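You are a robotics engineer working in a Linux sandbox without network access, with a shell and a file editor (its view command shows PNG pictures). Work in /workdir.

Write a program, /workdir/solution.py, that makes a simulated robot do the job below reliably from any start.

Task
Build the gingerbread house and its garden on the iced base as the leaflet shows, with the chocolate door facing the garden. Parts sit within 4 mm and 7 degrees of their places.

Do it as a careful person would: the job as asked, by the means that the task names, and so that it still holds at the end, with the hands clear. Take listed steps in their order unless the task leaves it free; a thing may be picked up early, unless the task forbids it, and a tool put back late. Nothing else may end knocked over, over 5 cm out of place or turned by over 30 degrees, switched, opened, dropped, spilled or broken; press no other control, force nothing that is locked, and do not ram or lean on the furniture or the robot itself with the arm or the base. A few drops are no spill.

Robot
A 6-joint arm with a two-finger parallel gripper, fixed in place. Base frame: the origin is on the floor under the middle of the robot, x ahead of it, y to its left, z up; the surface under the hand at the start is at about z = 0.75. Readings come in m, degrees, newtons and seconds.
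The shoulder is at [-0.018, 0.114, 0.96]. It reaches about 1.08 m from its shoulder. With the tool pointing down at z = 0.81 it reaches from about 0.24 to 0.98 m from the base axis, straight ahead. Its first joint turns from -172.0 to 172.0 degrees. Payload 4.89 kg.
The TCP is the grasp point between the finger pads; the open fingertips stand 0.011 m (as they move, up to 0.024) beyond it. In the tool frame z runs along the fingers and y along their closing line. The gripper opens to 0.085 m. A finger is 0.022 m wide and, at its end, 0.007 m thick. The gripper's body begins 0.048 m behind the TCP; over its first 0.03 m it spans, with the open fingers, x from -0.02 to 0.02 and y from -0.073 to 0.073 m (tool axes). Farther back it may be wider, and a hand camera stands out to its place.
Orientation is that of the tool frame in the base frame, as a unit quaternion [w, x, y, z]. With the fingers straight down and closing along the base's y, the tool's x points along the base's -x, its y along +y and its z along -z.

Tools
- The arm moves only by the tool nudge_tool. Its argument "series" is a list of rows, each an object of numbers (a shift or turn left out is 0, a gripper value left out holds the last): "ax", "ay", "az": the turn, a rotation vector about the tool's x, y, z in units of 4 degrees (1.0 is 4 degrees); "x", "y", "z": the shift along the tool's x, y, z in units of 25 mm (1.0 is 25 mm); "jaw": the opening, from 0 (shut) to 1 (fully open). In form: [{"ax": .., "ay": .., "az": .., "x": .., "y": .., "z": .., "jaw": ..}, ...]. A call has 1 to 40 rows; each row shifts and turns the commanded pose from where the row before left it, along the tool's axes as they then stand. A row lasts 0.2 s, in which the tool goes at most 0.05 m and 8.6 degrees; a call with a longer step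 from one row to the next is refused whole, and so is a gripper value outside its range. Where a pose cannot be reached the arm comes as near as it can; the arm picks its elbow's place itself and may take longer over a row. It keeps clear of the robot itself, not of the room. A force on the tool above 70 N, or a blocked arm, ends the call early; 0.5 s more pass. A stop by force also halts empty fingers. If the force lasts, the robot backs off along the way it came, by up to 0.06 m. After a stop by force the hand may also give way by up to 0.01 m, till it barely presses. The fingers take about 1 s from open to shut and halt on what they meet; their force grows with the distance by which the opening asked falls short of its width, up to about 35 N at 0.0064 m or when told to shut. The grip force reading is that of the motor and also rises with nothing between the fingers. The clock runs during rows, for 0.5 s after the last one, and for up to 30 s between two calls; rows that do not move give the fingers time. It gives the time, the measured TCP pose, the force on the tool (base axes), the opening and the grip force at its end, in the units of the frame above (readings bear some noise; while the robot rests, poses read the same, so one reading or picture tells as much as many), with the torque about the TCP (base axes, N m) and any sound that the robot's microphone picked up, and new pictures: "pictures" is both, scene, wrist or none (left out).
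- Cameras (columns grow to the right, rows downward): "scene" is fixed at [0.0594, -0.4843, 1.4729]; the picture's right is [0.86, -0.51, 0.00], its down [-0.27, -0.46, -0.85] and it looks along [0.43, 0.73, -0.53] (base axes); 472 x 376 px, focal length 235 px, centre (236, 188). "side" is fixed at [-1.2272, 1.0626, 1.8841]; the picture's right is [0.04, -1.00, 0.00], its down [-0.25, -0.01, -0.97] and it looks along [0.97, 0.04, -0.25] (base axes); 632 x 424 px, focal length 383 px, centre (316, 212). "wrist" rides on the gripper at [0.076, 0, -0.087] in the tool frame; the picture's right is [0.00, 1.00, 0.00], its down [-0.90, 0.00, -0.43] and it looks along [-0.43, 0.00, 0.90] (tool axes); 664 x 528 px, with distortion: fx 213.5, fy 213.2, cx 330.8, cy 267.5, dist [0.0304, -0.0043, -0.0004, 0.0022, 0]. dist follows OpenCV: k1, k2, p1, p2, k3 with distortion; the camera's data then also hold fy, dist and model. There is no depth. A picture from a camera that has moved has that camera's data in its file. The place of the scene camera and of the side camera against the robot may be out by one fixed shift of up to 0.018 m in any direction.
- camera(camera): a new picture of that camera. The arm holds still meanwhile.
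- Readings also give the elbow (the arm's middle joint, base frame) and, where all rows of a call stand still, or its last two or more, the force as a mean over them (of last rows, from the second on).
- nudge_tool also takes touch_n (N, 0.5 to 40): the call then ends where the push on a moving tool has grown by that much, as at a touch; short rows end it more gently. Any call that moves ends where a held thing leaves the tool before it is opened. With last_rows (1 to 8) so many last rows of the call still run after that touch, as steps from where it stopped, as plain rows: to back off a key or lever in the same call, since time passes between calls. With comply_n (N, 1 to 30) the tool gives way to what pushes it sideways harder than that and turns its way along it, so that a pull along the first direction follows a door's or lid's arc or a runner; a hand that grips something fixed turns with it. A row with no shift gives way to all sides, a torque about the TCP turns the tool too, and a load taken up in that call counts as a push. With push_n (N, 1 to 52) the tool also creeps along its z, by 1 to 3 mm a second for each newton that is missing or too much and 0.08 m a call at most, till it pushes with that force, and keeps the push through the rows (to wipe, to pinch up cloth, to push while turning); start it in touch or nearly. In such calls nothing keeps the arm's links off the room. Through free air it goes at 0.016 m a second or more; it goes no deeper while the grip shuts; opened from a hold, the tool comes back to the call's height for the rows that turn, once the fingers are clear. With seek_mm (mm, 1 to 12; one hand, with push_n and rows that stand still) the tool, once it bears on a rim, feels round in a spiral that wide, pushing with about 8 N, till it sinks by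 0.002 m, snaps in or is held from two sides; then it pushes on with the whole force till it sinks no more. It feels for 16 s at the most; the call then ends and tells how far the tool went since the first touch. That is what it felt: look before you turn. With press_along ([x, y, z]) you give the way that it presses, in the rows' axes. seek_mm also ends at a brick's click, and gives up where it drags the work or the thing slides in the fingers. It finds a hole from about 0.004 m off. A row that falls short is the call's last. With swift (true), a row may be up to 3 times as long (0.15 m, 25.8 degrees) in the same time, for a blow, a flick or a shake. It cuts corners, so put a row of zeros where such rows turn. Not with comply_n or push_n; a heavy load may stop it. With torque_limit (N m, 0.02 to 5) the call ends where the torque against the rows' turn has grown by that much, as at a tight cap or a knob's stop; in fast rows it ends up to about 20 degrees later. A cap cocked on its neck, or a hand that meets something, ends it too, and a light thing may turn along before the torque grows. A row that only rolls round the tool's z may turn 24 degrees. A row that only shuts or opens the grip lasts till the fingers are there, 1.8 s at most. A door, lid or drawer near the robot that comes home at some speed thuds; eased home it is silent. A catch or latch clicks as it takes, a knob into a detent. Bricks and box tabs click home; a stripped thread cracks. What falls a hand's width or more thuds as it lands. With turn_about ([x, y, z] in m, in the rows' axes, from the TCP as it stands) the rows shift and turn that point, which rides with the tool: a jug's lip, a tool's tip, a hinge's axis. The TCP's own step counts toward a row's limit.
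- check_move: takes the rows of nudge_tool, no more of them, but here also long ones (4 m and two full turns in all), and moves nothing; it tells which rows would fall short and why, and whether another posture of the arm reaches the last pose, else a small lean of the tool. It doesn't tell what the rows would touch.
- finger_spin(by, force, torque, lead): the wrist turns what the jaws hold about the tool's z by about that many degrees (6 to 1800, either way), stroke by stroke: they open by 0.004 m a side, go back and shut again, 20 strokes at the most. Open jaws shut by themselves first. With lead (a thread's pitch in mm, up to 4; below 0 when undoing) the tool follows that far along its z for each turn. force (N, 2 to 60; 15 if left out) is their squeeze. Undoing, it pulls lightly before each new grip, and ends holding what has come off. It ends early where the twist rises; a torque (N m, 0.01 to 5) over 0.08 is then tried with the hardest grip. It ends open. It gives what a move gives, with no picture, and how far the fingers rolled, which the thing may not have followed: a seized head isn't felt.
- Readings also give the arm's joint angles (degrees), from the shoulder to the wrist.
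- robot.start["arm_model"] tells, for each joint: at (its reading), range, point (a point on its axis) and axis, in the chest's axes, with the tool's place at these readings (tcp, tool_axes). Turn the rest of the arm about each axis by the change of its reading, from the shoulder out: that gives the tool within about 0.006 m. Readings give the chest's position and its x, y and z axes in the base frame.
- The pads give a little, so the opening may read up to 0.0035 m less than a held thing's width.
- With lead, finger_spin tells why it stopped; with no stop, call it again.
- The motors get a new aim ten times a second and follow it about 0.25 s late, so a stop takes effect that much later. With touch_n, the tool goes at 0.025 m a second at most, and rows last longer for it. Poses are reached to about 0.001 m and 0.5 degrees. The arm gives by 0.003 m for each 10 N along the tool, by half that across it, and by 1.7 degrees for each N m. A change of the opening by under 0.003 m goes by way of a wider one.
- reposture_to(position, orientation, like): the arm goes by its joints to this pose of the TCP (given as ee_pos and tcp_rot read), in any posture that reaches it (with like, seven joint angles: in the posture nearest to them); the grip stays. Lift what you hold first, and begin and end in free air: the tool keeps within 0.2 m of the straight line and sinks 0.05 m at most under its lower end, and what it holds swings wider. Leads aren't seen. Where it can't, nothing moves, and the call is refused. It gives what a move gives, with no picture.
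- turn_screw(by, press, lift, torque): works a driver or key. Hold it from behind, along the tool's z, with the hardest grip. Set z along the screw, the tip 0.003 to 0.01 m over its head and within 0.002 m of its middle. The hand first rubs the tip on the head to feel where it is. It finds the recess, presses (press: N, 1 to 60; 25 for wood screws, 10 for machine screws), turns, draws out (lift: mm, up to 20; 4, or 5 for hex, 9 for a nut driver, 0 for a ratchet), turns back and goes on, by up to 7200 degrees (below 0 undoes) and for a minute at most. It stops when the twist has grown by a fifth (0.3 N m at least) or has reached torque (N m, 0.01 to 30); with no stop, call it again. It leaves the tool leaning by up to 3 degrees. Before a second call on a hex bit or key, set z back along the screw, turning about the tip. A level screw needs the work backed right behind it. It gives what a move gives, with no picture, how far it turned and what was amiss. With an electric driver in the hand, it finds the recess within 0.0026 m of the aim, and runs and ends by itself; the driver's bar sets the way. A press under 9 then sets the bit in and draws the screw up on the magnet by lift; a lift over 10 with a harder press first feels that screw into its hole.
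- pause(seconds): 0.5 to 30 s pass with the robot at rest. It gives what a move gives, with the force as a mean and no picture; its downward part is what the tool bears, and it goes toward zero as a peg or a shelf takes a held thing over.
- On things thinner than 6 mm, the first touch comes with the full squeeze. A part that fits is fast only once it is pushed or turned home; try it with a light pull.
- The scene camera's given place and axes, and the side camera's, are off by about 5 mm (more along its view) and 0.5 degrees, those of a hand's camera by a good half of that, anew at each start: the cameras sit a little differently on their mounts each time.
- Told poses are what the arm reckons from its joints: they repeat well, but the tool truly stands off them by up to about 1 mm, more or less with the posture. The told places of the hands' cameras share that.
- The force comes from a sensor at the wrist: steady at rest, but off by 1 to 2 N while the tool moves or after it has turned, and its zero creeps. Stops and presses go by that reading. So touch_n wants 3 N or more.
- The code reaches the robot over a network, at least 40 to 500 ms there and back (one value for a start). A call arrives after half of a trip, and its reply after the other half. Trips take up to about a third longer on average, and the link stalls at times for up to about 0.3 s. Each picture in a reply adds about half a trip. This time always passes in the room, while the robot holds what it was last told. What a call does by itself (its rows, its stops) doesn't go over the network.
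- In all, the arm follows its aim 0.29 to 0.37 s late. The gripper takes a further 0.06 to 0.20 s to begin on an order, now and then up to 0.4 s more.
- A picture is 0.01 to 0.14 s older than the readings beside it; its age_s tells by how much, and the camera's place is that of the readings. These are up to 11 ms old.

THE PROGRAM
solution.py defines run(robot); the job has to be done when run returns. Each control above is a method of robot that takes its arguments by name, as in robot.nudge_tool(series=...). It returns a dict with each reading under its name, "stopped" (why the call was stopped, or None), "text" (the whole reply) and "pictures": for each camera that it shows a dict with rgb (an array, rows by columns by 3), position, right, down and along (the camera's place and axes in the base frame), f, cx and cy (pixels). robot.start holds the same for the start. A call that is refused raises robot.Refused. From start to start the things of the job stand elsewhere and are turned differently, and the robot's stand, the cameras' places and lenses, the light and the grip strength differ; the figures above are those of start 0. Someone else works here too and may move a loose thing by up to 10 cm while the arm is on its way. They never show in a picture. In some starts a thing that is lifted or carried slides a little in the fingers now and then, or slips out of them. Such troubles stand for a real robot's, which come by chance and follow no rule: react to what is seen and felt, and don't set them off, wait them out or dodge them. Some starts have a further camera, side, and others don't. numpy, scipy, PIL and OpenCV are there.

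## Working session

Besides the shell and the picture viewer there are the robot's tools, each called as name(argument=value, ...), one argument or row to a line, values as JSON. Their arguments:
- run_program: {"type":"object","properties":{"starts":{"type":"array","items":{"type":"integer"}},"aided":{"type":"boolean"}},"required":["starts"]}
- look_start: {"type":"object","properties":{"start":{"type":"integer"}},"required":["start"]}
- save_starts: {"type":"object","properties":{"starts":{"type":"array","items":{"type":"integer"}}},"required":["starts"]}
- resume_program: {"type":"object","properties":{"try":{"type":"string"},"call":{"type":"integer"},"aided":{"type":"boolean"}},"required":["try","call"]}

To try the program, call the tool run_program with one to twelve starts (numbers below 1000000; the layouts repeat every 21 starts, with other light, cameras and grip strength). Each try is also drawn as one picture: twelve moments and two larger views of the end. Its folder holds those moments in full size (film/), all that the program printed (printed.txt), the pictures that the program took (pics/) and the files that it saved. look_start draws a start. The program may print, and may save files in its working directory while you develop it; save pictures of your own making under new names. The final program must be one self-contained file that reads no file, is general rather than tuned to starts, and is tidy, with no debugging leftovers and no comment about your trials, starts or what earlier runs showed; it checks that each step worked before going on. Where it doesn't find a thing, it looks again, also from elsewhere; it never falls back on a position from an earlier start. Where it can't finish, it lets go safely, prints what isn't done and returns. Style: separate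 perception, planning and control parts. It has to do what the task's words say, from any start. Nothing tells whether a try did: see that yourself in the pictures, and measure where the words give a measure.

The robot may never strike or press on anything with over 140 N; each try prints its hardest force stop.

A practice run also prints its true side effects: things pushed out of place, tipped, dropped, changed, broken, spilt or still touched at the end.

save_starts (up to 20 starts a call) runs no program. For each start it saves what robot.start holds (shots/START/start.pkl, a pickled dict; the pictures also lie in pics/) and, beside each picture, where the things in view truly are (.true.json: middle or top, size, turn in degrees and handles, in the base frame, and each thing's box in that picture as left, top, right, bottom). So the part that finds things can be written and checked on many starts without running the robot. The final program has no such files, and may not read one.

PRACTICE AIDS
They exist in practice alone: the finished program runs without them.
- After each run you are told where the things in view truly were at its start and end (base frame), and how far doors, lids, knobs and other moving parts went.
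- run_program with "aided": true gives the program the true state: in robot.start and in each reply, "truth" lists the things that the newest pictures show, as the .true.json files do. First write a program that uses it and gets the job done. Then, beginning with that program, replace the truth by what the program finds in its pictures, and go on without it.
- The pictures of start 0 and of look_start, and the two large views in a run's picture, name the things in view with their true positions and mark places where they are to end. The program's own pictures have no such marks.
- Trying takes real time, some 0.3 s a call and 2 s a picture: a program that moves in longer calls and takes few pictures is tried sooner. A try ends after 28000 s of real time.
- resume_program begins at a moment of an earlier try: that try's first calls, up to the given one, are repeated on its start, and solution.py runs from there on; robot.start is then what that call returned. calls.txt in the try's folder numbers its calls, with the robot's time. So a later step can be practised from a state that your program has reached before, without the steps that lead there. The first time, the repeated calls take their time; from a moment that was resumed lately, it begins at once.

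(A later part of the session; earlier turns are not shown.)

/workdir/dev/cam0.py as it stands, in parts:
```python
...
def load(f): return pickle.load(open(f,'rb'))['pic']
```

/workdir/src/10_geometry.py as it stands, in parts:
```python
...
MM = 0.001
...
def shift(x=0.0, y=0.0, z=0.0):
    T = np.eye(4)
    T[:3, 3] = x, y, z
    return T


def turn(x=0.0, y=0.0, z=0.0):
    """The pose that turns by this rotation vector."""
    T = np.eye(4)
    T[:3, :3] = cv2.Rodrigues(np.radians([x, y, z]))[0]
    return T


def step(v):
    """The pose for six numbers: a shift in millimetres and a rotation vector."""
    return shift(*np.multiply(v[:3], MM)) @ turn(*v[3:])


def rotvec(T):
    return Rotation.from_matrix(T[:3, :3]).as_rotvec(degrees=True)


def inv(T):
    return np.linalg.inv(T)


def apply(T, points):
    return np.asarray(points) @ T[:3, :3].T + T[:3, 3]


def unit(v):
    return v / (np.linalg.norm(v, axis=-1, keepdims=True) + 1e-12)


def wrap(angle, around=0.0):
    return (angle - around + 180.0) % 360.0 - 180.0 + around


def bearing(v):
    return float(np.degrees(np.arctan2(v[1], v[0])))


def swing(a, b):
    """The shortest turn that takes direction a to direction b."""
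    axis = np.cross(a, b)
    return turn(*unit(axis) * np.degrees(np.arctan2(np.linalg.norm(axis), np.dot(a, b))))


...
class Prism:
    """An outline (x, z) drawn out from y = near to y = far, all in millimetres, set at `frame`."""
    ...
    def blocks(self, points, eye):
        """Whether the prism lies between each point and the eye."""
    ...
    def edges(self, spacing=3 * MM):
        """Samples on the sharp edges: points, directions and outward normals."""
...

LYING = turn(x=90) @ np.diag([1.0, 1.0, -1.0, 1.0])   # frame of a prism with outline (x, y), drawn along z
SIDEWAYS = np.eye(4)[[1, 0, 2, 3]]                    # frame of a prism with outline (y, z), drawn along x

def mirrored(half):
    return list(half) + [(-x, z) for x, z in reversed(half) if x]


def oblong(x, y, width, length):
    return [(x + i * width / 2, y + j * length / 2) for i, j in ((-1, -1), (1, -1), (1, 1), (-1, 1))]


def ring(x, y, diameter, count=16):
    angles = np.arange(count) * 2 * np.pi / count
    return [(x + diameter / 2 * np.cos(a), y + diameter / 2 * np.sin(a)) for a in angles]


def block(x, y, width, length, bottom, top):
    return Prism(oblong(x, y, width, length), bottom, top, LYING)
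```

```bash
cd /workdir/src; python3 - <<'E'
s=open('10_geometry.py').read()
s=s.replace("LYING = turn(x=90) @ np.diag([1.0, 1.0, -1.0, 1.0])   # frame","LYING = np.eye(4)[[0, 2, 1, 3]]      # frame").replace("np.eye(4)[[1, 0, 2, 3]]                    #","np.eye(4)[[1, 0, 2, 3]]   #")
open('10_geometry.py','w').write(s)
E
cat > 20_kit.py <<'E'

# ======================================================================================= kit model

BASE_HEIGHT = 0.776                  # of the iced top over the floor, roughly
BOARD, TABLE = -18 * MM, -26 * MM    # in the kit frame
SLOT_DEPTH = 10 * MM
PITCH = 38.0                         # of the roof

BASE_SLOTS = [oblong(side * x, y, width, length) for side in (-1, 1)
              for x, y, width, length in ((43, 40, 9.1, 126.6), (86, -50, 21.6, 9.1), (62, -103, 61.6, 9.1))]
BASE_HOLES = [ring(side * 36, -58, 6.8, 8) for side in (-1, 1)]
BASE_PATH = [ring(0, -28 - 24 * k, 15.9) for k in range(4)]
BASE = block(0, 0, 240, 250, -18, 0)


class Shape:
    """A rigid thing made of prisms."""

    def __init__(self, name, prisms):
        self.name, self.prisms = name, prisms
        self.points, self.along, self.out = (np.vstack(a) for a in zip(*(p.edges() for p in prisms)))


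def plate(name, half_outline):
    return Shape(name, [Prism(mirrored(half_outline), -4, 4)])


def on_slope(down, up):
    """The point of a gable that is `down` its slope from the apex and `up` off that slope."""
    c, s = np.cos(np.radians(PITCH)), np.sin(np.radians(PITCH))
    return down * c + up * s, 101 - down * s + up * c


WALL = plate("wall", [(61, 0), (62.5, 1.5), (62.5, 73), (50, 73), (47.7, 70), (47.7, 38), (38.3, 38), (38.3, 70),
                      (36, 73)])
GABLE = plate("gable", [(36, 0), (38.3, 3), (38.3, 28), (47.7, 28), (47.7, 3), (50, 0), (62.5, 0), (62.5, 52.2),
                        on_slope(53, 0), on_slope(53, 8), on_slope(51, 11), on_slope(43, 11), on_slope(41, 8),
                        on_slope(41, 0), (0, 101)])
TREE = plate("tree", [(10, 0), (10, 18), (26, 18), (13, 39.5), (20, 39.5), (8, 60), (14, 60), (0, 82)])
FENCE = plate("fence", [(30, 0), (30, 45)])
ROOF = Shape("roof", [block(0, 0, 92, 136, 0, 8), Prism(ring(0, 0, 22), 8, 28, LYING)])
CANDY = Shape("candy stick", [Prism(ring(0, 0, 12), -65, 65)])


def fingertip(opening):
    """How far the fingertips stand beyond the TCP."""
    return np.sqrt(0.0575 ** 2 - (opening / 2 - 0.0057) ** 2) - 0.033


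def gripper(opening):
    """The prisms of the gripper in the tool frame."""
    h, t = opening / 2 / MM, fingertip(opening) / MM
    knuckle = np.interp(opening, [0, 0.04, 0.085], [55, 61, 62]), np.interp(opening, [0, 0.085], [-63, -87])
    finger = [(h, t), (h + 8, t), (h + 14, t - 22), (h + 15, t - 37), (h, t - 37)]
    joint = [(h, t - 37), (h + 20, t - 37), (h + 32, t - 47), (knuckle[0] + 7, knuckle[1] + 3),
             (knuckle[0] + 5, knuckle[1] - 7), (20, -90), (7, -78), (h, t - 50)]
    link = [(h + 1, t - 40), (h + 14, t - 40), (20, -78), (7, -78)]
    prisms = [block(0, 0, 75, 75, -140, -66)]
    for side in (-1, 1):
        for outline, half in ((finger, 11), (joint, 14), (link, 19.5)):
            prisms.append(Prism([(side * y, z) for y, z in outline], -half, half, SIDEWAYS))
    return prisms

E
cat > 30_perception.py <<'E'

# ====================================================================================== perception

CAMERA_MOUNT = shift(0.076, 0, -0.087) @ turn(y=-25.5) @ turn(z=90)


def reading_pose(reply):
    w, x, y, z = reply["tcp_rot"]
    T = shift(*reply["ee_pos"])
    T[:3, :3] = Rotation.from_quat([x, y, z, w]).as_matrix()
    return T


class Shot:
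    """A wrist picture with the tool's pose and the opening at which it was taken."""

    def __init__(self, reply, mount=CAMERA_MOUNT):
        picture = reply["pictures"]["wrist"]
        self.rgb = np.asarray(picture["rgb"], np.float32)
        self.focal = np.array([picture["f"], picture.get("fy", picture["f"])])
        self.centre = np.array([picture["cx"], picture["cy"]])
        self.distortion = np.asarray(picture.get("dist", np.zeros(5)), float)
        axes = Rotation.from_matrix(np.array([picture[k] for k in ("right", "down", "along")]).T).as_matrix()
        self.tool = shift(*reply["ee_pos"])
        self.tool[:3, :3] = axes @ CAMERA_MOUNT[:3, :3].T
        self.mount, self.opening = mount, reply["width"]

    @property
    def camera(self):
        return self.tool @ self.mount

    def project(self, points, camera=None):
        q = apply(inv(self.camera if camera is None else camera), points)
        depth = np.maximum(q[..., 2], 0.3 * np.abs(q[..., :2]).max(-1) + 1e-6)
        x, y = q[..., 0] / depth, q[..., 1] / depth
        k1, k2, p1, p2, k3 = self.distortion
        r = x * x + y * y
        gain = 1 + r * (k1 + r * (k2 + r * k3))
        return np.stack([x * gain + 2 * p1 * x * y + p2 * (r + 2 * x * x),
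                         y * gain + 2 * p2 * x * y + p1 * (r + 2 * y * y)], -1) * self.focal + self.centre

    def rays(self, pixels):
        """Unit directions of view through the pixels, in the robot's frame."""
        flat = (np.reshape(pixels, (-1, 1, 2)) - self.centre) / self.focal
        flat = cv2.undistortPoints(flat, np.eye(3), self.distortion)[:, 0]
        return unit(np.c_[flat, np.ones(len(flat))]) @ self.camera[:3, :3].T

    def sample(self, pixels, image=None, smooth=cv2.INTER_LINEAR):
        grid = np.asarray(pixels, np.float32)
        flat = grid.reshape(-1, grid.shape[-2], 2)
        values = cv2.remap(self.rgb if image is None else image, flat, None, smooth, borderMode=cv2.BORDER_REPLICATE)
        return values.reshape(grid.shape[:-1] + values.shape[2:])

    def framed(self, pixels, margin=5):
        return ((pixels > margin) & (pixels < np.array(self.rgb.shape[1::-1]) - 1 - margin)).all(-1)

    def gripper_mask(self, margin=3):
        mask = np.zeros(self.rgb.shape[:2], np.uint8)
        for prism in gripper(self.opening):
            corners = [(x, y, z) for x, z in prism.corners for y in (prism.near, prism.far)]
            pixels = self.project(apply(prism.frame, corners), self.mount)
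            cv2.fillConvexPoly(mask, cv2.convexHull(np.round(pixels).astype(np.int32)), 1)
        return cv2.dilate(mask, np.ones((2 * margin + 1,) * 2, np.uint8))

    def sees(self, points, things=()):
        """Which points show in the picture, past the gripper and the things, given as (shape, pose)."""
        seen = self.framed(self.project(points))
        prisms = [(p, self.tool) for p in gripper(self.opening)]
        for prism, at in prisms + [(p, at) for shape, at in things for p in shape.prisms]:
            if seen.any():
                into = inv(at)
                seen[seen] = ~prism.blocks(apply(into, points[seen]), apply(into, self.camera[:3, 3]))
        return seen

    def normals(self, points, along):
        """Pixels of edge samples, and unit normals of the edges in the picture."""
        pixels = self.project(points)
        tangent = unit(self.project(points + along * 0.1 * MM) - pixels)
        return pixels, tangent[:, ::-1] * [-1, 1]

    def find_edges(self, pixels, normals, reach, rising=False):
        """Where the clearest edge lies along each normal, and how strong it is."""
        steps = np.arange(-reach - 2, reach + 2.01, 0.25)
        line = pixels[:, None] + normals[:, None] * steps[:, None]
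        tangent = (normals[:, ::-1] * [1, -1])[:, None]
        profile = np.mean([self.sample(line + k * tangent, smooth=cv2.INTER_CUBIC) for k in (-1, 0, 1)], 0)
        slope = 4 * gaussian_filter1d(profile, 2, axis=1, order=1)
        strength = slope.mean(2) if rising else np.sqrt((slope ** 2).mean(2))
        peaks = (strength[:, 1:-1] >= strength[:, :-2]) & (strength[:, 1:-1] > strength[:, 2:])
        merit = peaks * strength[:, 1:-1] * (np.abs(steps[1:-1]) <= reach) / (1 + (steps[1:-1] / reach) ** 2)
        rows, i = np.arange(len(pixels)), merit.argmax(1) + 1
        a, b, c = (strength[rows, i + k] for k in (-1, 0, 1))
        offset = steps[i] + 0.25 * np.clip((a - c) / (2 * (a - 2 * b + c) - 1e-9), -1, 1)
        return pixels + normals * offset[:, None], np.where(merit.max(1) > 0, b, 0)


def base_edges():
    """Samples on the edges of the iced top: points, directions, and normals toward the icing."""
    rows = []
    rims = [(o, 0, 1) for o in BASE_SLOTS + BASE_HOLES] + [(o, 0.8, 1) for o in BASE_PATH]
    for outline, height, sign in rims + [(oblong(0, 0, 240.2, 250.2), 0, -1)]:
        corners = np.c_[outline, np.full(len(outline), height)] * MM
        for a, b in zip(corners, np.roll(corners, -1, 0)):
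            count, along = max(1, int(np.linalg.norm(b - a) / (4 * MM))), unit(b - a)
            rows += [(a + (b - a) * (k + 1) / (count + 1), along, sign * np.cross(along, [0, 0, 1]))
                     for k in range(count)]
    return np.array(rows).transpose(1, 0, 2)


BASE_EDGES = base_edges()


def match_base(shot, kit, reach, things=()):
    """Edge points of the iced top in the kit frame, the pixels where they were found, their normals,
    and the share of the visible ones that were found."""
    points, along, toward_icing = BASE_EDGES
    seen = shot.sees(apply(kit, points), things)
    if seen.sum() < 10:
        return points[:0], np.zeros((0, 2)), np.zeros((0, 2)), 0.0
    placed = apply(kit, points[seen])
    pixels, normals = shot.normals(placed, along[seen] @ kit[:3, :3].T)
    icing = shot.project(placed + toward_icing[seen] @ kit[:3, :3].T * 0.1 * MM) - pixels
    normals *= np.sign((icing * normals).sum(1))[:, None]
    found, strength = shot.find_edges(pixels, normals, reach, rising=True)
    good = strength > 4
    return points[seen][good], found[good], normals[good], good.mean()


def spot_base(shot):
    """A rough pose of the iced base from its pattern of slots, and how well that matched (0 to 1)."""
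    cell, half, size = 2.5 * MM, 0.55, 150
    axis = np.arange(-half, half, cell)
    x, y = np.meshgrid(axis + shot.tool[0, 3], axis + shot.tool[1, 3])
    pixels = shot.project(np.dstack([x, y, np.full_like(x, BASE_HEIGHT)]))
    seen = shot.framed(pixels) & (shot.sample(pixels, shot.gripper_mask(), cv2.INTER_NEAREST) == 0)
    grey = shot.sample(pixels).min(2)
    around = cv2.morphologyEx(grey, cv2.MORPH_CLOSE, np.ones((9, 9), np.uint8))
    dark = np.clip((around - grey) / (around + 20), 0, 0.4) * seen
    dark = cv2.GaussianBlur(dark * np.clip(around / np.percentile(around[seen], 98), 0, 1) ** 2, (0, 0), 1.5)
    dark = dark.astype(np.float32) + np.random.default_rng(0).normal(0, 0.01, dark.shape).astype(np.float32)
    best = (0.0, None)
    for yaw in range(0, 360, 3):
        pattern = np.zeros((size, size), np.float32)
        for outline in BASE_SLOTS + BASE_HOLES + BASE_PATH:
            corners = np.array(outline) * MM @ turn(z=yaw)[:2, :2].T / cell + size / 2
            cv2.fillPoly(pattern, [np.round(corners * 16).astype(np.int32)], 1.0, shift=4)
        cut = size // 2 - 55
        pattern = cv2.GaussianBlur(pattern, (0, 0), 1.5)[cut:-cut, cut:-cut]
        _, score, _, (column, row) = cv2.minMaxLoc(cv2.matchTemplate(dark, pattern, cv2.TM_CCOEFF_NORMED))
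        if score > best[0]:
            best = score, shift(x[0, column + 55], y[row + 55, 0], BASE_HEIGHT) @ turn(z=yaw)
    return best[1], best[0]


def calibrate(shots, kit):
    """Fits the base's pose and the camera's mount to several shots; also gives the share of edges that fit."""
    def unpack(v):
        poses = [shot.tool @ step(v[10 + 6 * i:16 + 6 * i]) @ CAMERA_MOUNT @ step(v[4:10])
                 for i, shot in enumerate(shots)]
        return kit @ step([*v[:3], 0, 0, v[3]]), poses

    def misfit(v):
        at, cameras = unpack(v)
        return np.concatenate([((shot.project(apply(at, points), camera) - found) * normals).sum(1)
                               for shot, camera, (points, found, normals, _) in zip(shots, cameras, matches)])

    spread = np.array([50, 50, 20, 10] + [6] * 3 + [0.6] * 3 + ([0.3] * 3 + [0.05] * 3) * len(shots))
    v = np.zeros(len(spread))
    own = [register(shot, kit, (10, 6, 3, 2), 20, 3)[0] for shot in shots]
    matches = [match_base(shot, at, 2) for shot, at in zip(shots, own)]
    v = solve(misfit, v, spread, 5.0)
    v = solve(misfit, v, spread, 0.5)
    share = (np.abs(misfit(v)) < 0.7).mean() * np.mean([m[3] for m in matches])
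    return unpack(v)[0], CAMERA_MOUNT @ step(v[4:10]), share


def solve(misfit, start, spread, softness):
    """Robust least squares on pixel misfits, with each unknown held toward zero by its spread."""
    def residuals(v):
        r = misfit(v)
        return np.r_[np.sign(r) * softness * np.sqrt(np.log1p((r / softness) ** 2)), v / spread]

    return least_squares(residuals, start, x_scale=spread, max_nfev=25).x


def register(shot, kit, reaches=(4, 2, 1.5), slack=1.5, twist=0.15, things=()):
    """The base's pose as this shot shows it, and the number of edge points that bear it out."""
    v, r = np.zeros(6), np.zeros(0)
    for reach in reaches:
        points, found, normals, _ = match_base(shot, kit @ step(v), reach, things)
        if len(points) < 30:
            return kit, 0
        misfit = lambda v: ((shot.project(apply(kit @ step(v), points)) - found) * normals).sum(1)
        v = solve(misfit, v, np.array([slack] * 3 + [min(twist, 0.3)] * 2 + [twist]), reach / 4)
        r = misfit(v)
    return kit @ step(v), int((np.abs(r) < 0.7).sum())

E
cd ../dev; cat > lib.py <<'E'
import glob,pickle,json,os,sys,time
for _f in sorted(glob.glob('/workdir/src/[0-9]*.py')):
    if not _f.endswith('debug.py'): exec(compile(open(_f).read(),_f,'exec'))
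np.set_printoptions(precision=2,suppress=True,floatmode='fixed',sign=' ',linewidth=160)
def old(f,width=0.0853,mount=None):
    d=pickle.load(open(f,'rb')); return Shot(dict(pictures=dict(wrist=d['pic']),ee_pos=d['p'],width=width),CAMERA_MOUNT if mount is None else mount)
def six(T): return np.r_[T[:3,3]*1000,rotvec(T)]
E
python3 - <<'E'
from lib import *
for i in range(20):
    s=pickle.load(open(f'../shots/{i}/start.pkl','rb')); t=time.time(); at,sc=spot_base(Shot(s))
    th={o['name']:o for f in glob.glob(f'../shots/{i}/pics/*.true.json') for o in json.load(open(f))['things']}
    tr=np.array(th['candy stick']['centre'])-apply(turn(z=-45),[.25,-.13,0])
    print(i,round(sc,2),(at[:2,3]-tr[:2])*1000,rotvec(at)[2],round(time.time()-t,1))
r='../runs/005_start0/'
for names in (['c1','c4','c6','c7'],['c0','c1','c2','c3','c4','c5','c6','c7'],['c0','c1','c4','c6']):
    t=time.time(); sh=[old(r+n+'.pkl') for n in names]; kit,m,share=calibrate(sh,spot_base(sh[0])[0]); print(six(kit),six(inv(CAMERA_MOUNT)@m),share,time.time()-t)
ims=[]
for n,w in (('c7',.0853),('j4',.0344),('j1',.0088)):
    s=old(r+n+'.pkl',w,m); im=np.clip(s.rgb[:,:,::-1]*1.6,0,255).astype(np.uint8); c,_=cv2.findContours(s.gripper_mask(0),cv2.RETR_LIST,cv2.CHAIN_APPROX_NONE); cv2.drawContours(im,c,-1,(0,0,255),1); ims.append(im[250:])
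cv2.imwrite('/tmp/a.png',np.hstack(ims))
E
```

```text
0 0.86 [-0.55 -8.90] -45.00000000000002 1.0
1 0.92 [ 0.75 -1.70] -45.00000000000002 0.9
2 0.39 [-341.05  477.80] -138.00000000000003 0.5
3 0.56 [ 56.45 -66.40] -45.00000000000002 0.5
4 0.86 [ 3.35  1.40] -45.00000000000002 0.5
5 0.9 [-0.35 -8.30] -45.00000000000002 1.0
6 0.84 [ 1.35 -4.30] -45.00000000000002 0.7
7 0.86 [-1.35 -2.40] -45.00000000000002 0.7
8 0.65 [-2.85 -1.80] -45.00000000000002 0.8
9 0.86 [ 1.15 -0.10] -45.00000000000002 0.8
10 0.87 [ 2.35 -4.80] -45.00000000000002 1.0
11 0.57 [ 0.25 -0.60] -45.00000000000002 0.6
12 0.4 [-120.45 -302.80] 135.0 0.8
13 0.81 [ 2.55  1.60] -45.00000000000002 1.0
14 0.38 [-240.15  354.30] 42.0 0.6
15 0.68 [ 0.05 -8.30] -45.00000000000002 0.7
16 0.4 [-428.25  481.10] 45.0 0.6
17 0.66 [-1.05 -4.40] -45.00000000000002 1.0
18 0.88 [-1.95 -0.50] -45.00000000000002 0.7
19 0.87 [ 0.15 -2.80] -45.00000000000002 0.6
[569.29 222.32 775.15   0.00   0.00 -45.09] [ 2.24  1.02  7.17  0.14 -0.02  0.14] 0.9971187119447148 1.4280693531036377
[569.23 222.40 775.18   0.00   0.00 -45.10] [ 2.37  1.06  7.24  0.16 -0.04  0.14] 0.9958692645972205 3.128783702850342
[569.24 222.27 775.71   0.00   0.00 -45.10] [ 2.32  1.32  6.73  0.17 -0.04  0.14] 0.9976481271530389 1.4135005474090576
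```

View /tmp/a.png

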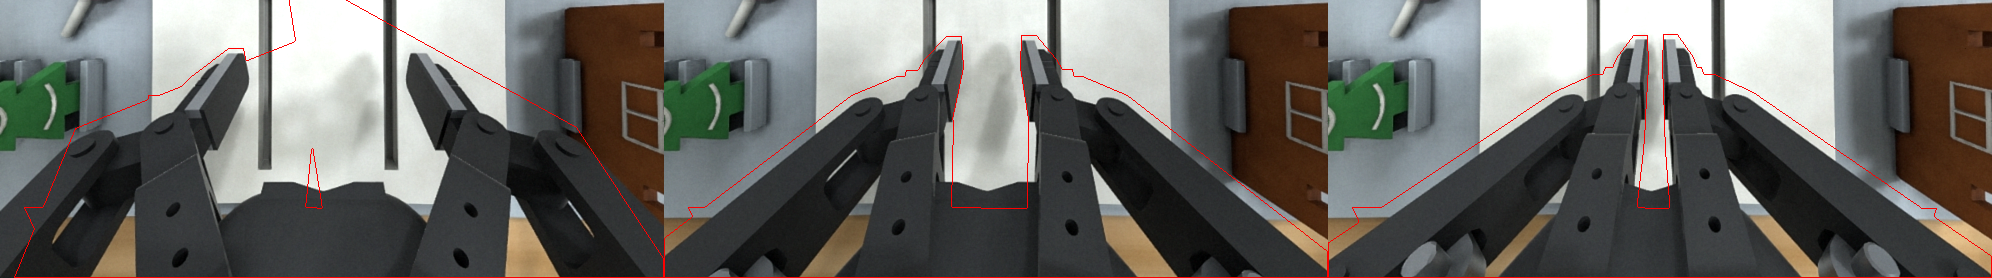

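```bash
cd /workdir/src; df -h /workdir | tail -1; python3 - <<'E'
s=open('30_perception.py').read()
s=s.replace("        r = x * x + y * y\n","        r = np.minimum(x * x + y * y, 4.5)\n")
open('30_perception.py','w').write(s)
s=open('20_kit.py').read()
s=s.replace("prisms = [block(0, 0, 75, 75, -140, -66)]","prisms = [block(0, 0, 75, 75, -140, -66), block(0, 0, 38, 36, -66, -50)]")
open('20_kit.py','w').write(s)
E
cat > 50_control.py <<'E'

# ========================================================================================= control

FULL_OPENING = 0.085
DOWN = turn(y=180)


def hand(x, y, z, heading, lean=0.0):
    """A tool pose.  The camera looks toward `heading`; `lean` swings the fingers that way."""
    return shift(x, y, z) @ turn(z=heading) @ turn(y=-lean) @ DOWN


def split_turn(T):
    """A tool orientation as a tilt (rotation vector) and a heading that the last joint can reach."""
    tilt = swing([0, 0, -1], T[:3, 2])
    return rotvec(tilt), wrap(bearing(-(inv(tilt) @ T)[:3, 0]), bearing(T[:3, 3]) - 13)


class Arm:
    """Moves the tool through poses in the robot's frame and keeps the newest readings."""

    def __init__(self, robot):
        self.robot, self.reply = robot, robot.start
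        self.goal = self.pose

    @property
    def pose(self):
        return reading_pose(self.reply)

    @property
    def opening(self):
        return self.reply["width"]

    @property
    def force(self):
        return np.array(self.reply["wrist_force"])

    def path(self, poses, stride, swivel):
        """Poses a row apart on straight lines from the commanded pose through the given ones."""
        path = [self.goal]
        for end in poses:
            start = path[-1]
            (tilt0, heading0), (tilt1, heading1) = split_turn(start), split_turn(end)
            way = end[:3, 3] - start[:3, 3]
            angle = np.hypot(np.linalg.norm(tilt1 - tilt0), heading1 - heading0)
            count = max(1, int(np.ceil(max(np.linalg.norm(way) / stride, angle / swivel))))
            for t in np.arange(1, count + 1) / count:
                path.append(shift(*start[:3, 3] + t * way) @ turn(*tilt0 + t * (tilt1 - tilt0))
                            @ turn(z=heading0 + t * (heading1 - heading0)) @ DOWN)
        return path

    @staticmethod
    def rows(path):
        steps = (inv(a) @ b for a, b in zip(path, path[1:]))
        return [dict(zip(("x", "y", "z", "ax", "ay", "az"), map(float, np.r_[d[:3, 3] / 0.025, rotvec(d) / 4])))
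                for d in steps]

    def move(self, *poses, stride=0.04, swivel=7.5, opening=None, look=False, **options):
        """Goes through the poses; tells whether the last one was reached without a stop."""
        path = self.path(poses, stride, swivel)
        rows = self.rows(path + path[-1:] * 2)
        if opening is not None:
            rows[0]["jaw"] = float(min(1.0, opening / FULL_OPENING))
        while rows:
            now, rows = rows[:40], rows[40:]
            if look and not rows:
                options["pictures"] = "wrist"
            self.reply = self.robot.nudge_tool(series=now, **options)
            if self.reply["stopped"]:
                self.goal = self.pose
                return False
        self.goal = path[-1]
        return True

    def grip(self, opening, look=False):
        options = {"pictures": "wrist"} if look else {}
        self.reply = self.robot.nudge_tool(series=[{"jaw": float(min(1.0, opening / FULL_OPENING))}], **options)

    def snap(self):
        self.reply = self.robot.camera(camera="wrist")
        return self.reply

E
cat > 90_debug.py <<'E'


# ---- debug wrapper
import pickle as _pk, time as _tm, traceback as _tb
np.set_printoptions(precision=2, suppress=True, floatmode='fixed', sign=' ', linewidth=200)
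_LOG = open("log.txt", "w")
def note(*a):
    print(*a, file=_LOG, flush=True)
def six(T): return np.r_[T[:3, 3] * 1000, rotvec(T)]
class _Spy:
    def __init__(s, robot):
        s._r = robot; s.start = robot.start; s.Refused = robot.Refused; s.calls = []; s.n = 0; s.job = None
    def __getattr__(s, name):
        f = getattr(s._r, name)
        def g(**k):
            o = f(**k); s.n += 1
            d = {a: b for a, b in o.items() if a != 'pictures'}
            d['pictures'] = {c: {a: b for a, b in p.items() if a != 'rgb'} for c, p in (o.get('pictures') or {}).items()}
            for c, p in d['pictures'].items(): p['sum'] = int(np.asarray(o['pictures'][c]['rgb'], np.int64).sum())
            d['call'] = name; d['args'] = k; d['n'] = s.n
            j = getattr(s, 'job', None)
            if j is not None and getattr(j, 'kit', None) is not None:
                d['kit'] = j.kit; d['mount'] = j.mount
                T = inv(j.kit) @ reading_pose(o); where = f"{T[:3,3]*1000} h{bearing(-T[:3,0]):.0f}"
            else: where = str(o.get('ee_pos'))
            s.calls.append(d)
            extra = [l for l in o['text'].split('\n') if l.split(':')[0] not in ('time','ee_pos','tcp_rot','wrist_force','wrist_torque','width','gripper_force','joint angles','elbow','chest position','chest axes','pictures') and not l.startswith(('joints allow','truth'))]
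            if name != 'check_move':
                note(f"  #{s.n} t{o.get('time')} {name[:5]}{len(k.get('series',[])) or ''} {where} F{o.get('wrist_force')} w{o.get('width')} g{o.get('gripper_force')}", 'PIC' if d['pictures'] else '', *[f'{a}={b}' for a, b in k.items() if a not in ('series','pictures','camera')], *extra)
            return o
        return g
_run = run
_init = Job.__init__
def _init2(self, robot):
    robot.job = self; _init(self, robot)
Job.__init__ = _init2
def run(robot):
    spy = _Spy(robot); t = _tm.time()
    try: _run(spy)
    except Exception:
        note(_tb.format_exc()); raise
    finally:
        _pk.dump(spy.calls, open('calls.pkl', 'wb')); note('real time', _tm.time() - t, 'cpu', _tm.process_time())
E
cat > 60_job.py <<'E'
class Job:
    def __init__(self, robot):
        self.arm, self.kit, self.mount = Arm(robot), None, CAMERA_MOUNT
    def go(self,*poses,**k): return self.arm.move(*[self.kit@p for p in poses],**k)
    def look(self,*poses,**k):
        self.go(*poses,look=True,**k); return Shot(self.arm.reply,self.mount)
    def survey(self):
        self.kit,score=spot_base(Shot(self.arm.reply)); note('spot',score)
        s=self.look(hand(0,0.02,0.2,90,-15)); self.kit,score=spot_base(s); note('spot',score)
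        shots=[self.look(p) for p in (hand(0.05,-0.01,0.11,0,-10),hand(0,0.04,0.08,90,-20),hand(0,-0.02,0.12,90,20),hand(-0.05,-0.01,0.11,180,-10))]
        self.kit,self.mount,share=calibrate(shots,self.kit); note('cal',six(self.kit),six(inv(CAMERA_MOUNT)@self.mount),share)
    def transfer(self,name,rest,seat,grasp,opening,approach,carry=0.13,release=0.016):
        note(name)
        g=rest@grasp; up=lambda T,z:shift(0,0,z-T[2,3])@T
        self.go(up(inv(self.kit)@self.arm.goal,0.15),up(g,0.15),opening=opening)
        self.look(shift(0,0,0.04)@g)
        self.go(g,stride=0.01,touch_n=5)
        self.arm.grip(0,look=True)
        self.go(shift(0,0,0.02)@g,stride=0.005)
        s=seat@grasp; z=max(carry+grasp[2,3]-0.03,s[2,3]+approach+0.02)
        self.look(up(g,z),stride=0.03)
        sh=self.look(up(s@shift(0,0,-approach),z),s@shift(0,0,-approach),stride=0.03)
        at,n=register(sh,self.kit); note('reg',six(inv(self.kit)@at),n)
        s=inv(self.kit)@at@s
        ok=self.go(s@shift(0,0,0.002),stride=0.003,touch_n=5,look=True); note('depth',six(inv(s)@inv(self.kit)@self.arm.pose))
        self.arm.grip(release)
        self.look(inv(self.kit)@self.arm.goal@shift(0,0,-0.05),stride=0.015)
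def run(robot):
    j=Job(robot); j.survey()
    j.look(hand(-0.36,0.055,0.16,90),hand(-0.36,0.055,0.12,0,15))
    j.look(hand(-0.36,0.055,0.18,90),hand(0.38,0.055,0.18,180),hand(0.36,0.055,0.06,180,30))
    j.look(hand(0.36,0.055,0.12,180,30),hand(0.25,-0.12,0.12,90,30),hand(0.25,-0.13,0.05,90,35))
    T=fingertip(0.008)
    top=lambda h,d:hand(0,0,h-d+T,0)
    R=lambda x:shift(x,0.055,BOARD)@turn(z=90)
    for x,sx in((-0.18,0.043),(-0.225,-0.043)):
        j.transfer('wall',R(x),shift(sx,0.04,-0.01)@turn(z=90),top(0.073,0.018),0.02,0.016,0.09)
    for x,sy in((-0.275,-0.003),(-0.325,0.083)):
        j.transfer('gable',R(x),shift(0,sy,0)@turn(z=180),top(0.101,0.026),0.02,0.07,0.11)
    for x,side in((-0.195,1),(-0.32,-1)):
        sx,sz=on_slope(47,0)
        j.transfer('roof',shift(x,-0.11,BOARD),shift(side*sx*MM,0.04,sz*MM)@turn(y=side*PITCH),hand(0,0,0.011+fingertip(0.02),90),0.04,0.02,0.17,0.034)
    j.transfer('candy',shift(0.25,-0.13,-0.006)@turn(z=-90),shift(0,0.04,0.110),hand(0,0,-0.003+fingertip(0.012),90),0.026,0.01,0.15,0.02)
    for x,sx,h in((0.18,-0.086,0),(0.225,0.086,180)):
        j.transfer('tree',R(x),shift(sx,-0.05,-0.01)@turn(z=h),top(0.082,0.03),0.02,0.016,0.14)
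    for x,sx,h in((0.275,-0.062,0),(0.32,0.062,180)):
        j.transfer('fence',R(x),shift(sx,-0.103,-0.01)@turn(z=h),top(0.045,0.02),0.02,0.016,0.14)
    j.look(hand(0,-0.1,0.17,90),hand(0,-0.12,0.15,90,20))
E
cat > ../dev/build.sh <<'E'
#!/bin/bash
cd /workdir/src
if [ "$1" = final ]; then cat [1-8]*.py | grep -v '^ *note(' > ../solution.py; else cat [1-9]*.py > ../solution.py; fi
python3 -m py_compile ../solution.py
E
chmod +x ../dev/build.sh; ../dev/build.sh
```

```text
/dev/vda        252G  1.5G   80G   2% /
```

run_program(
  starts=[0],
)

```text
start 0: the program ran to its end; ended at 337 s after 119 calls; force stops 0; side effects: house roof0 broken; house tree0 broken; house fence0 broken; house roof1 broken; house tree1 broken; house fence1 broken; picture: runs/007_start0/film.png
truly, at the start (base frame, m): gingerbread wall middle [0.481, 0.389, 0.794], turned -135.0 degrees; door gable middle [0.413, 0.457, 0.808], turned -135.0 degrees; roof panel middle [0.354, 0.283, 0.772], turned 135.0 degrees; biscuit tree middle [0.735, 0.134, 0.799], turned -135.0 degrees; biscuit fence middle [0.803, 0.067, 0.78], turned -135.0 degrees; cake pop middle [0.686, 0.091, 0.766], turned -84.0 degrees; gingerbread wall middle [0.449, 0.421, 0.794], turned -135.0 degrees; plain gable middle [0.378, 0.491, 0.808], turned -135.0 degrees; roof panel middle [0.265, 0.371, 0.772], turned 135.0 degrees; biscuit tree middle [0.767, 0.103, 0.799], turned -135.0 degrees; biscuit fence middle [0.834, 0.035, 0.78], turned -135.0 degrees; cake pop middle [0.732, -0.011, 0.791], turned 135.0 degrees; candy stick middle [0.654, -0.046, 0.77], turned 45.0 degrees; iced base middle [0.569, 0.223, 0.767], turned -45.0 degrees; gingerbread leaflet middle [0.763, 0.476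, 0.883], turned -41.0 degrees; grey pastry board middle [0.555, 0.209, 0.761], turned -45.0 degrees
truly, at the end (base frame, m): gingerbread wall middle [0.628, 0.22, 0.801], turned -135.0 degrees; door gable middle [0.567, 0.219, 0.826], turned -45.0 degrees; roof panel middle [0.637, 0.211, 0.863], turned 135.0 degrees; biscuit tree middle [-14.213, 2.051, -59.959], turned -135.0 degrees; biscuit fence middle [-14.92, 2.758, -59.978], turned -135.0 degrees; cake pop middle [0.686, 0.09, 0.766], turned -84.0 degrees; gingerbread wall middle [0.567, 0.281, 0.801], turned -135.0 degrees; plain gable middle [0.628, 0.28, 0.826], turned -45.0 degrees; roof panel middle [0.496, 0.337, 0.772], turned -41.0 degrees; biscuit tree middle [-18.456, 6.294, -59.959], turned -135.0 degrees; biscuit fence middle [0.54, 0.106, 0.787], turned -45.0 degrees; cake pop middle [0.732, -0.011, 0.791], turned 135.0 degrees; candy stick middle [0.576, 0.272, 0.861], turned 135.0 degrees; grey pastry board middle [0.555, 0.209, 0.761], turned -45.0 degrees; iced base middle [0.569, 0.223, 0.767], turned -45.0 degrees; gingerbread leaflet middle [0.763, 0.476, 0.883], turned -41.0 degrees
```

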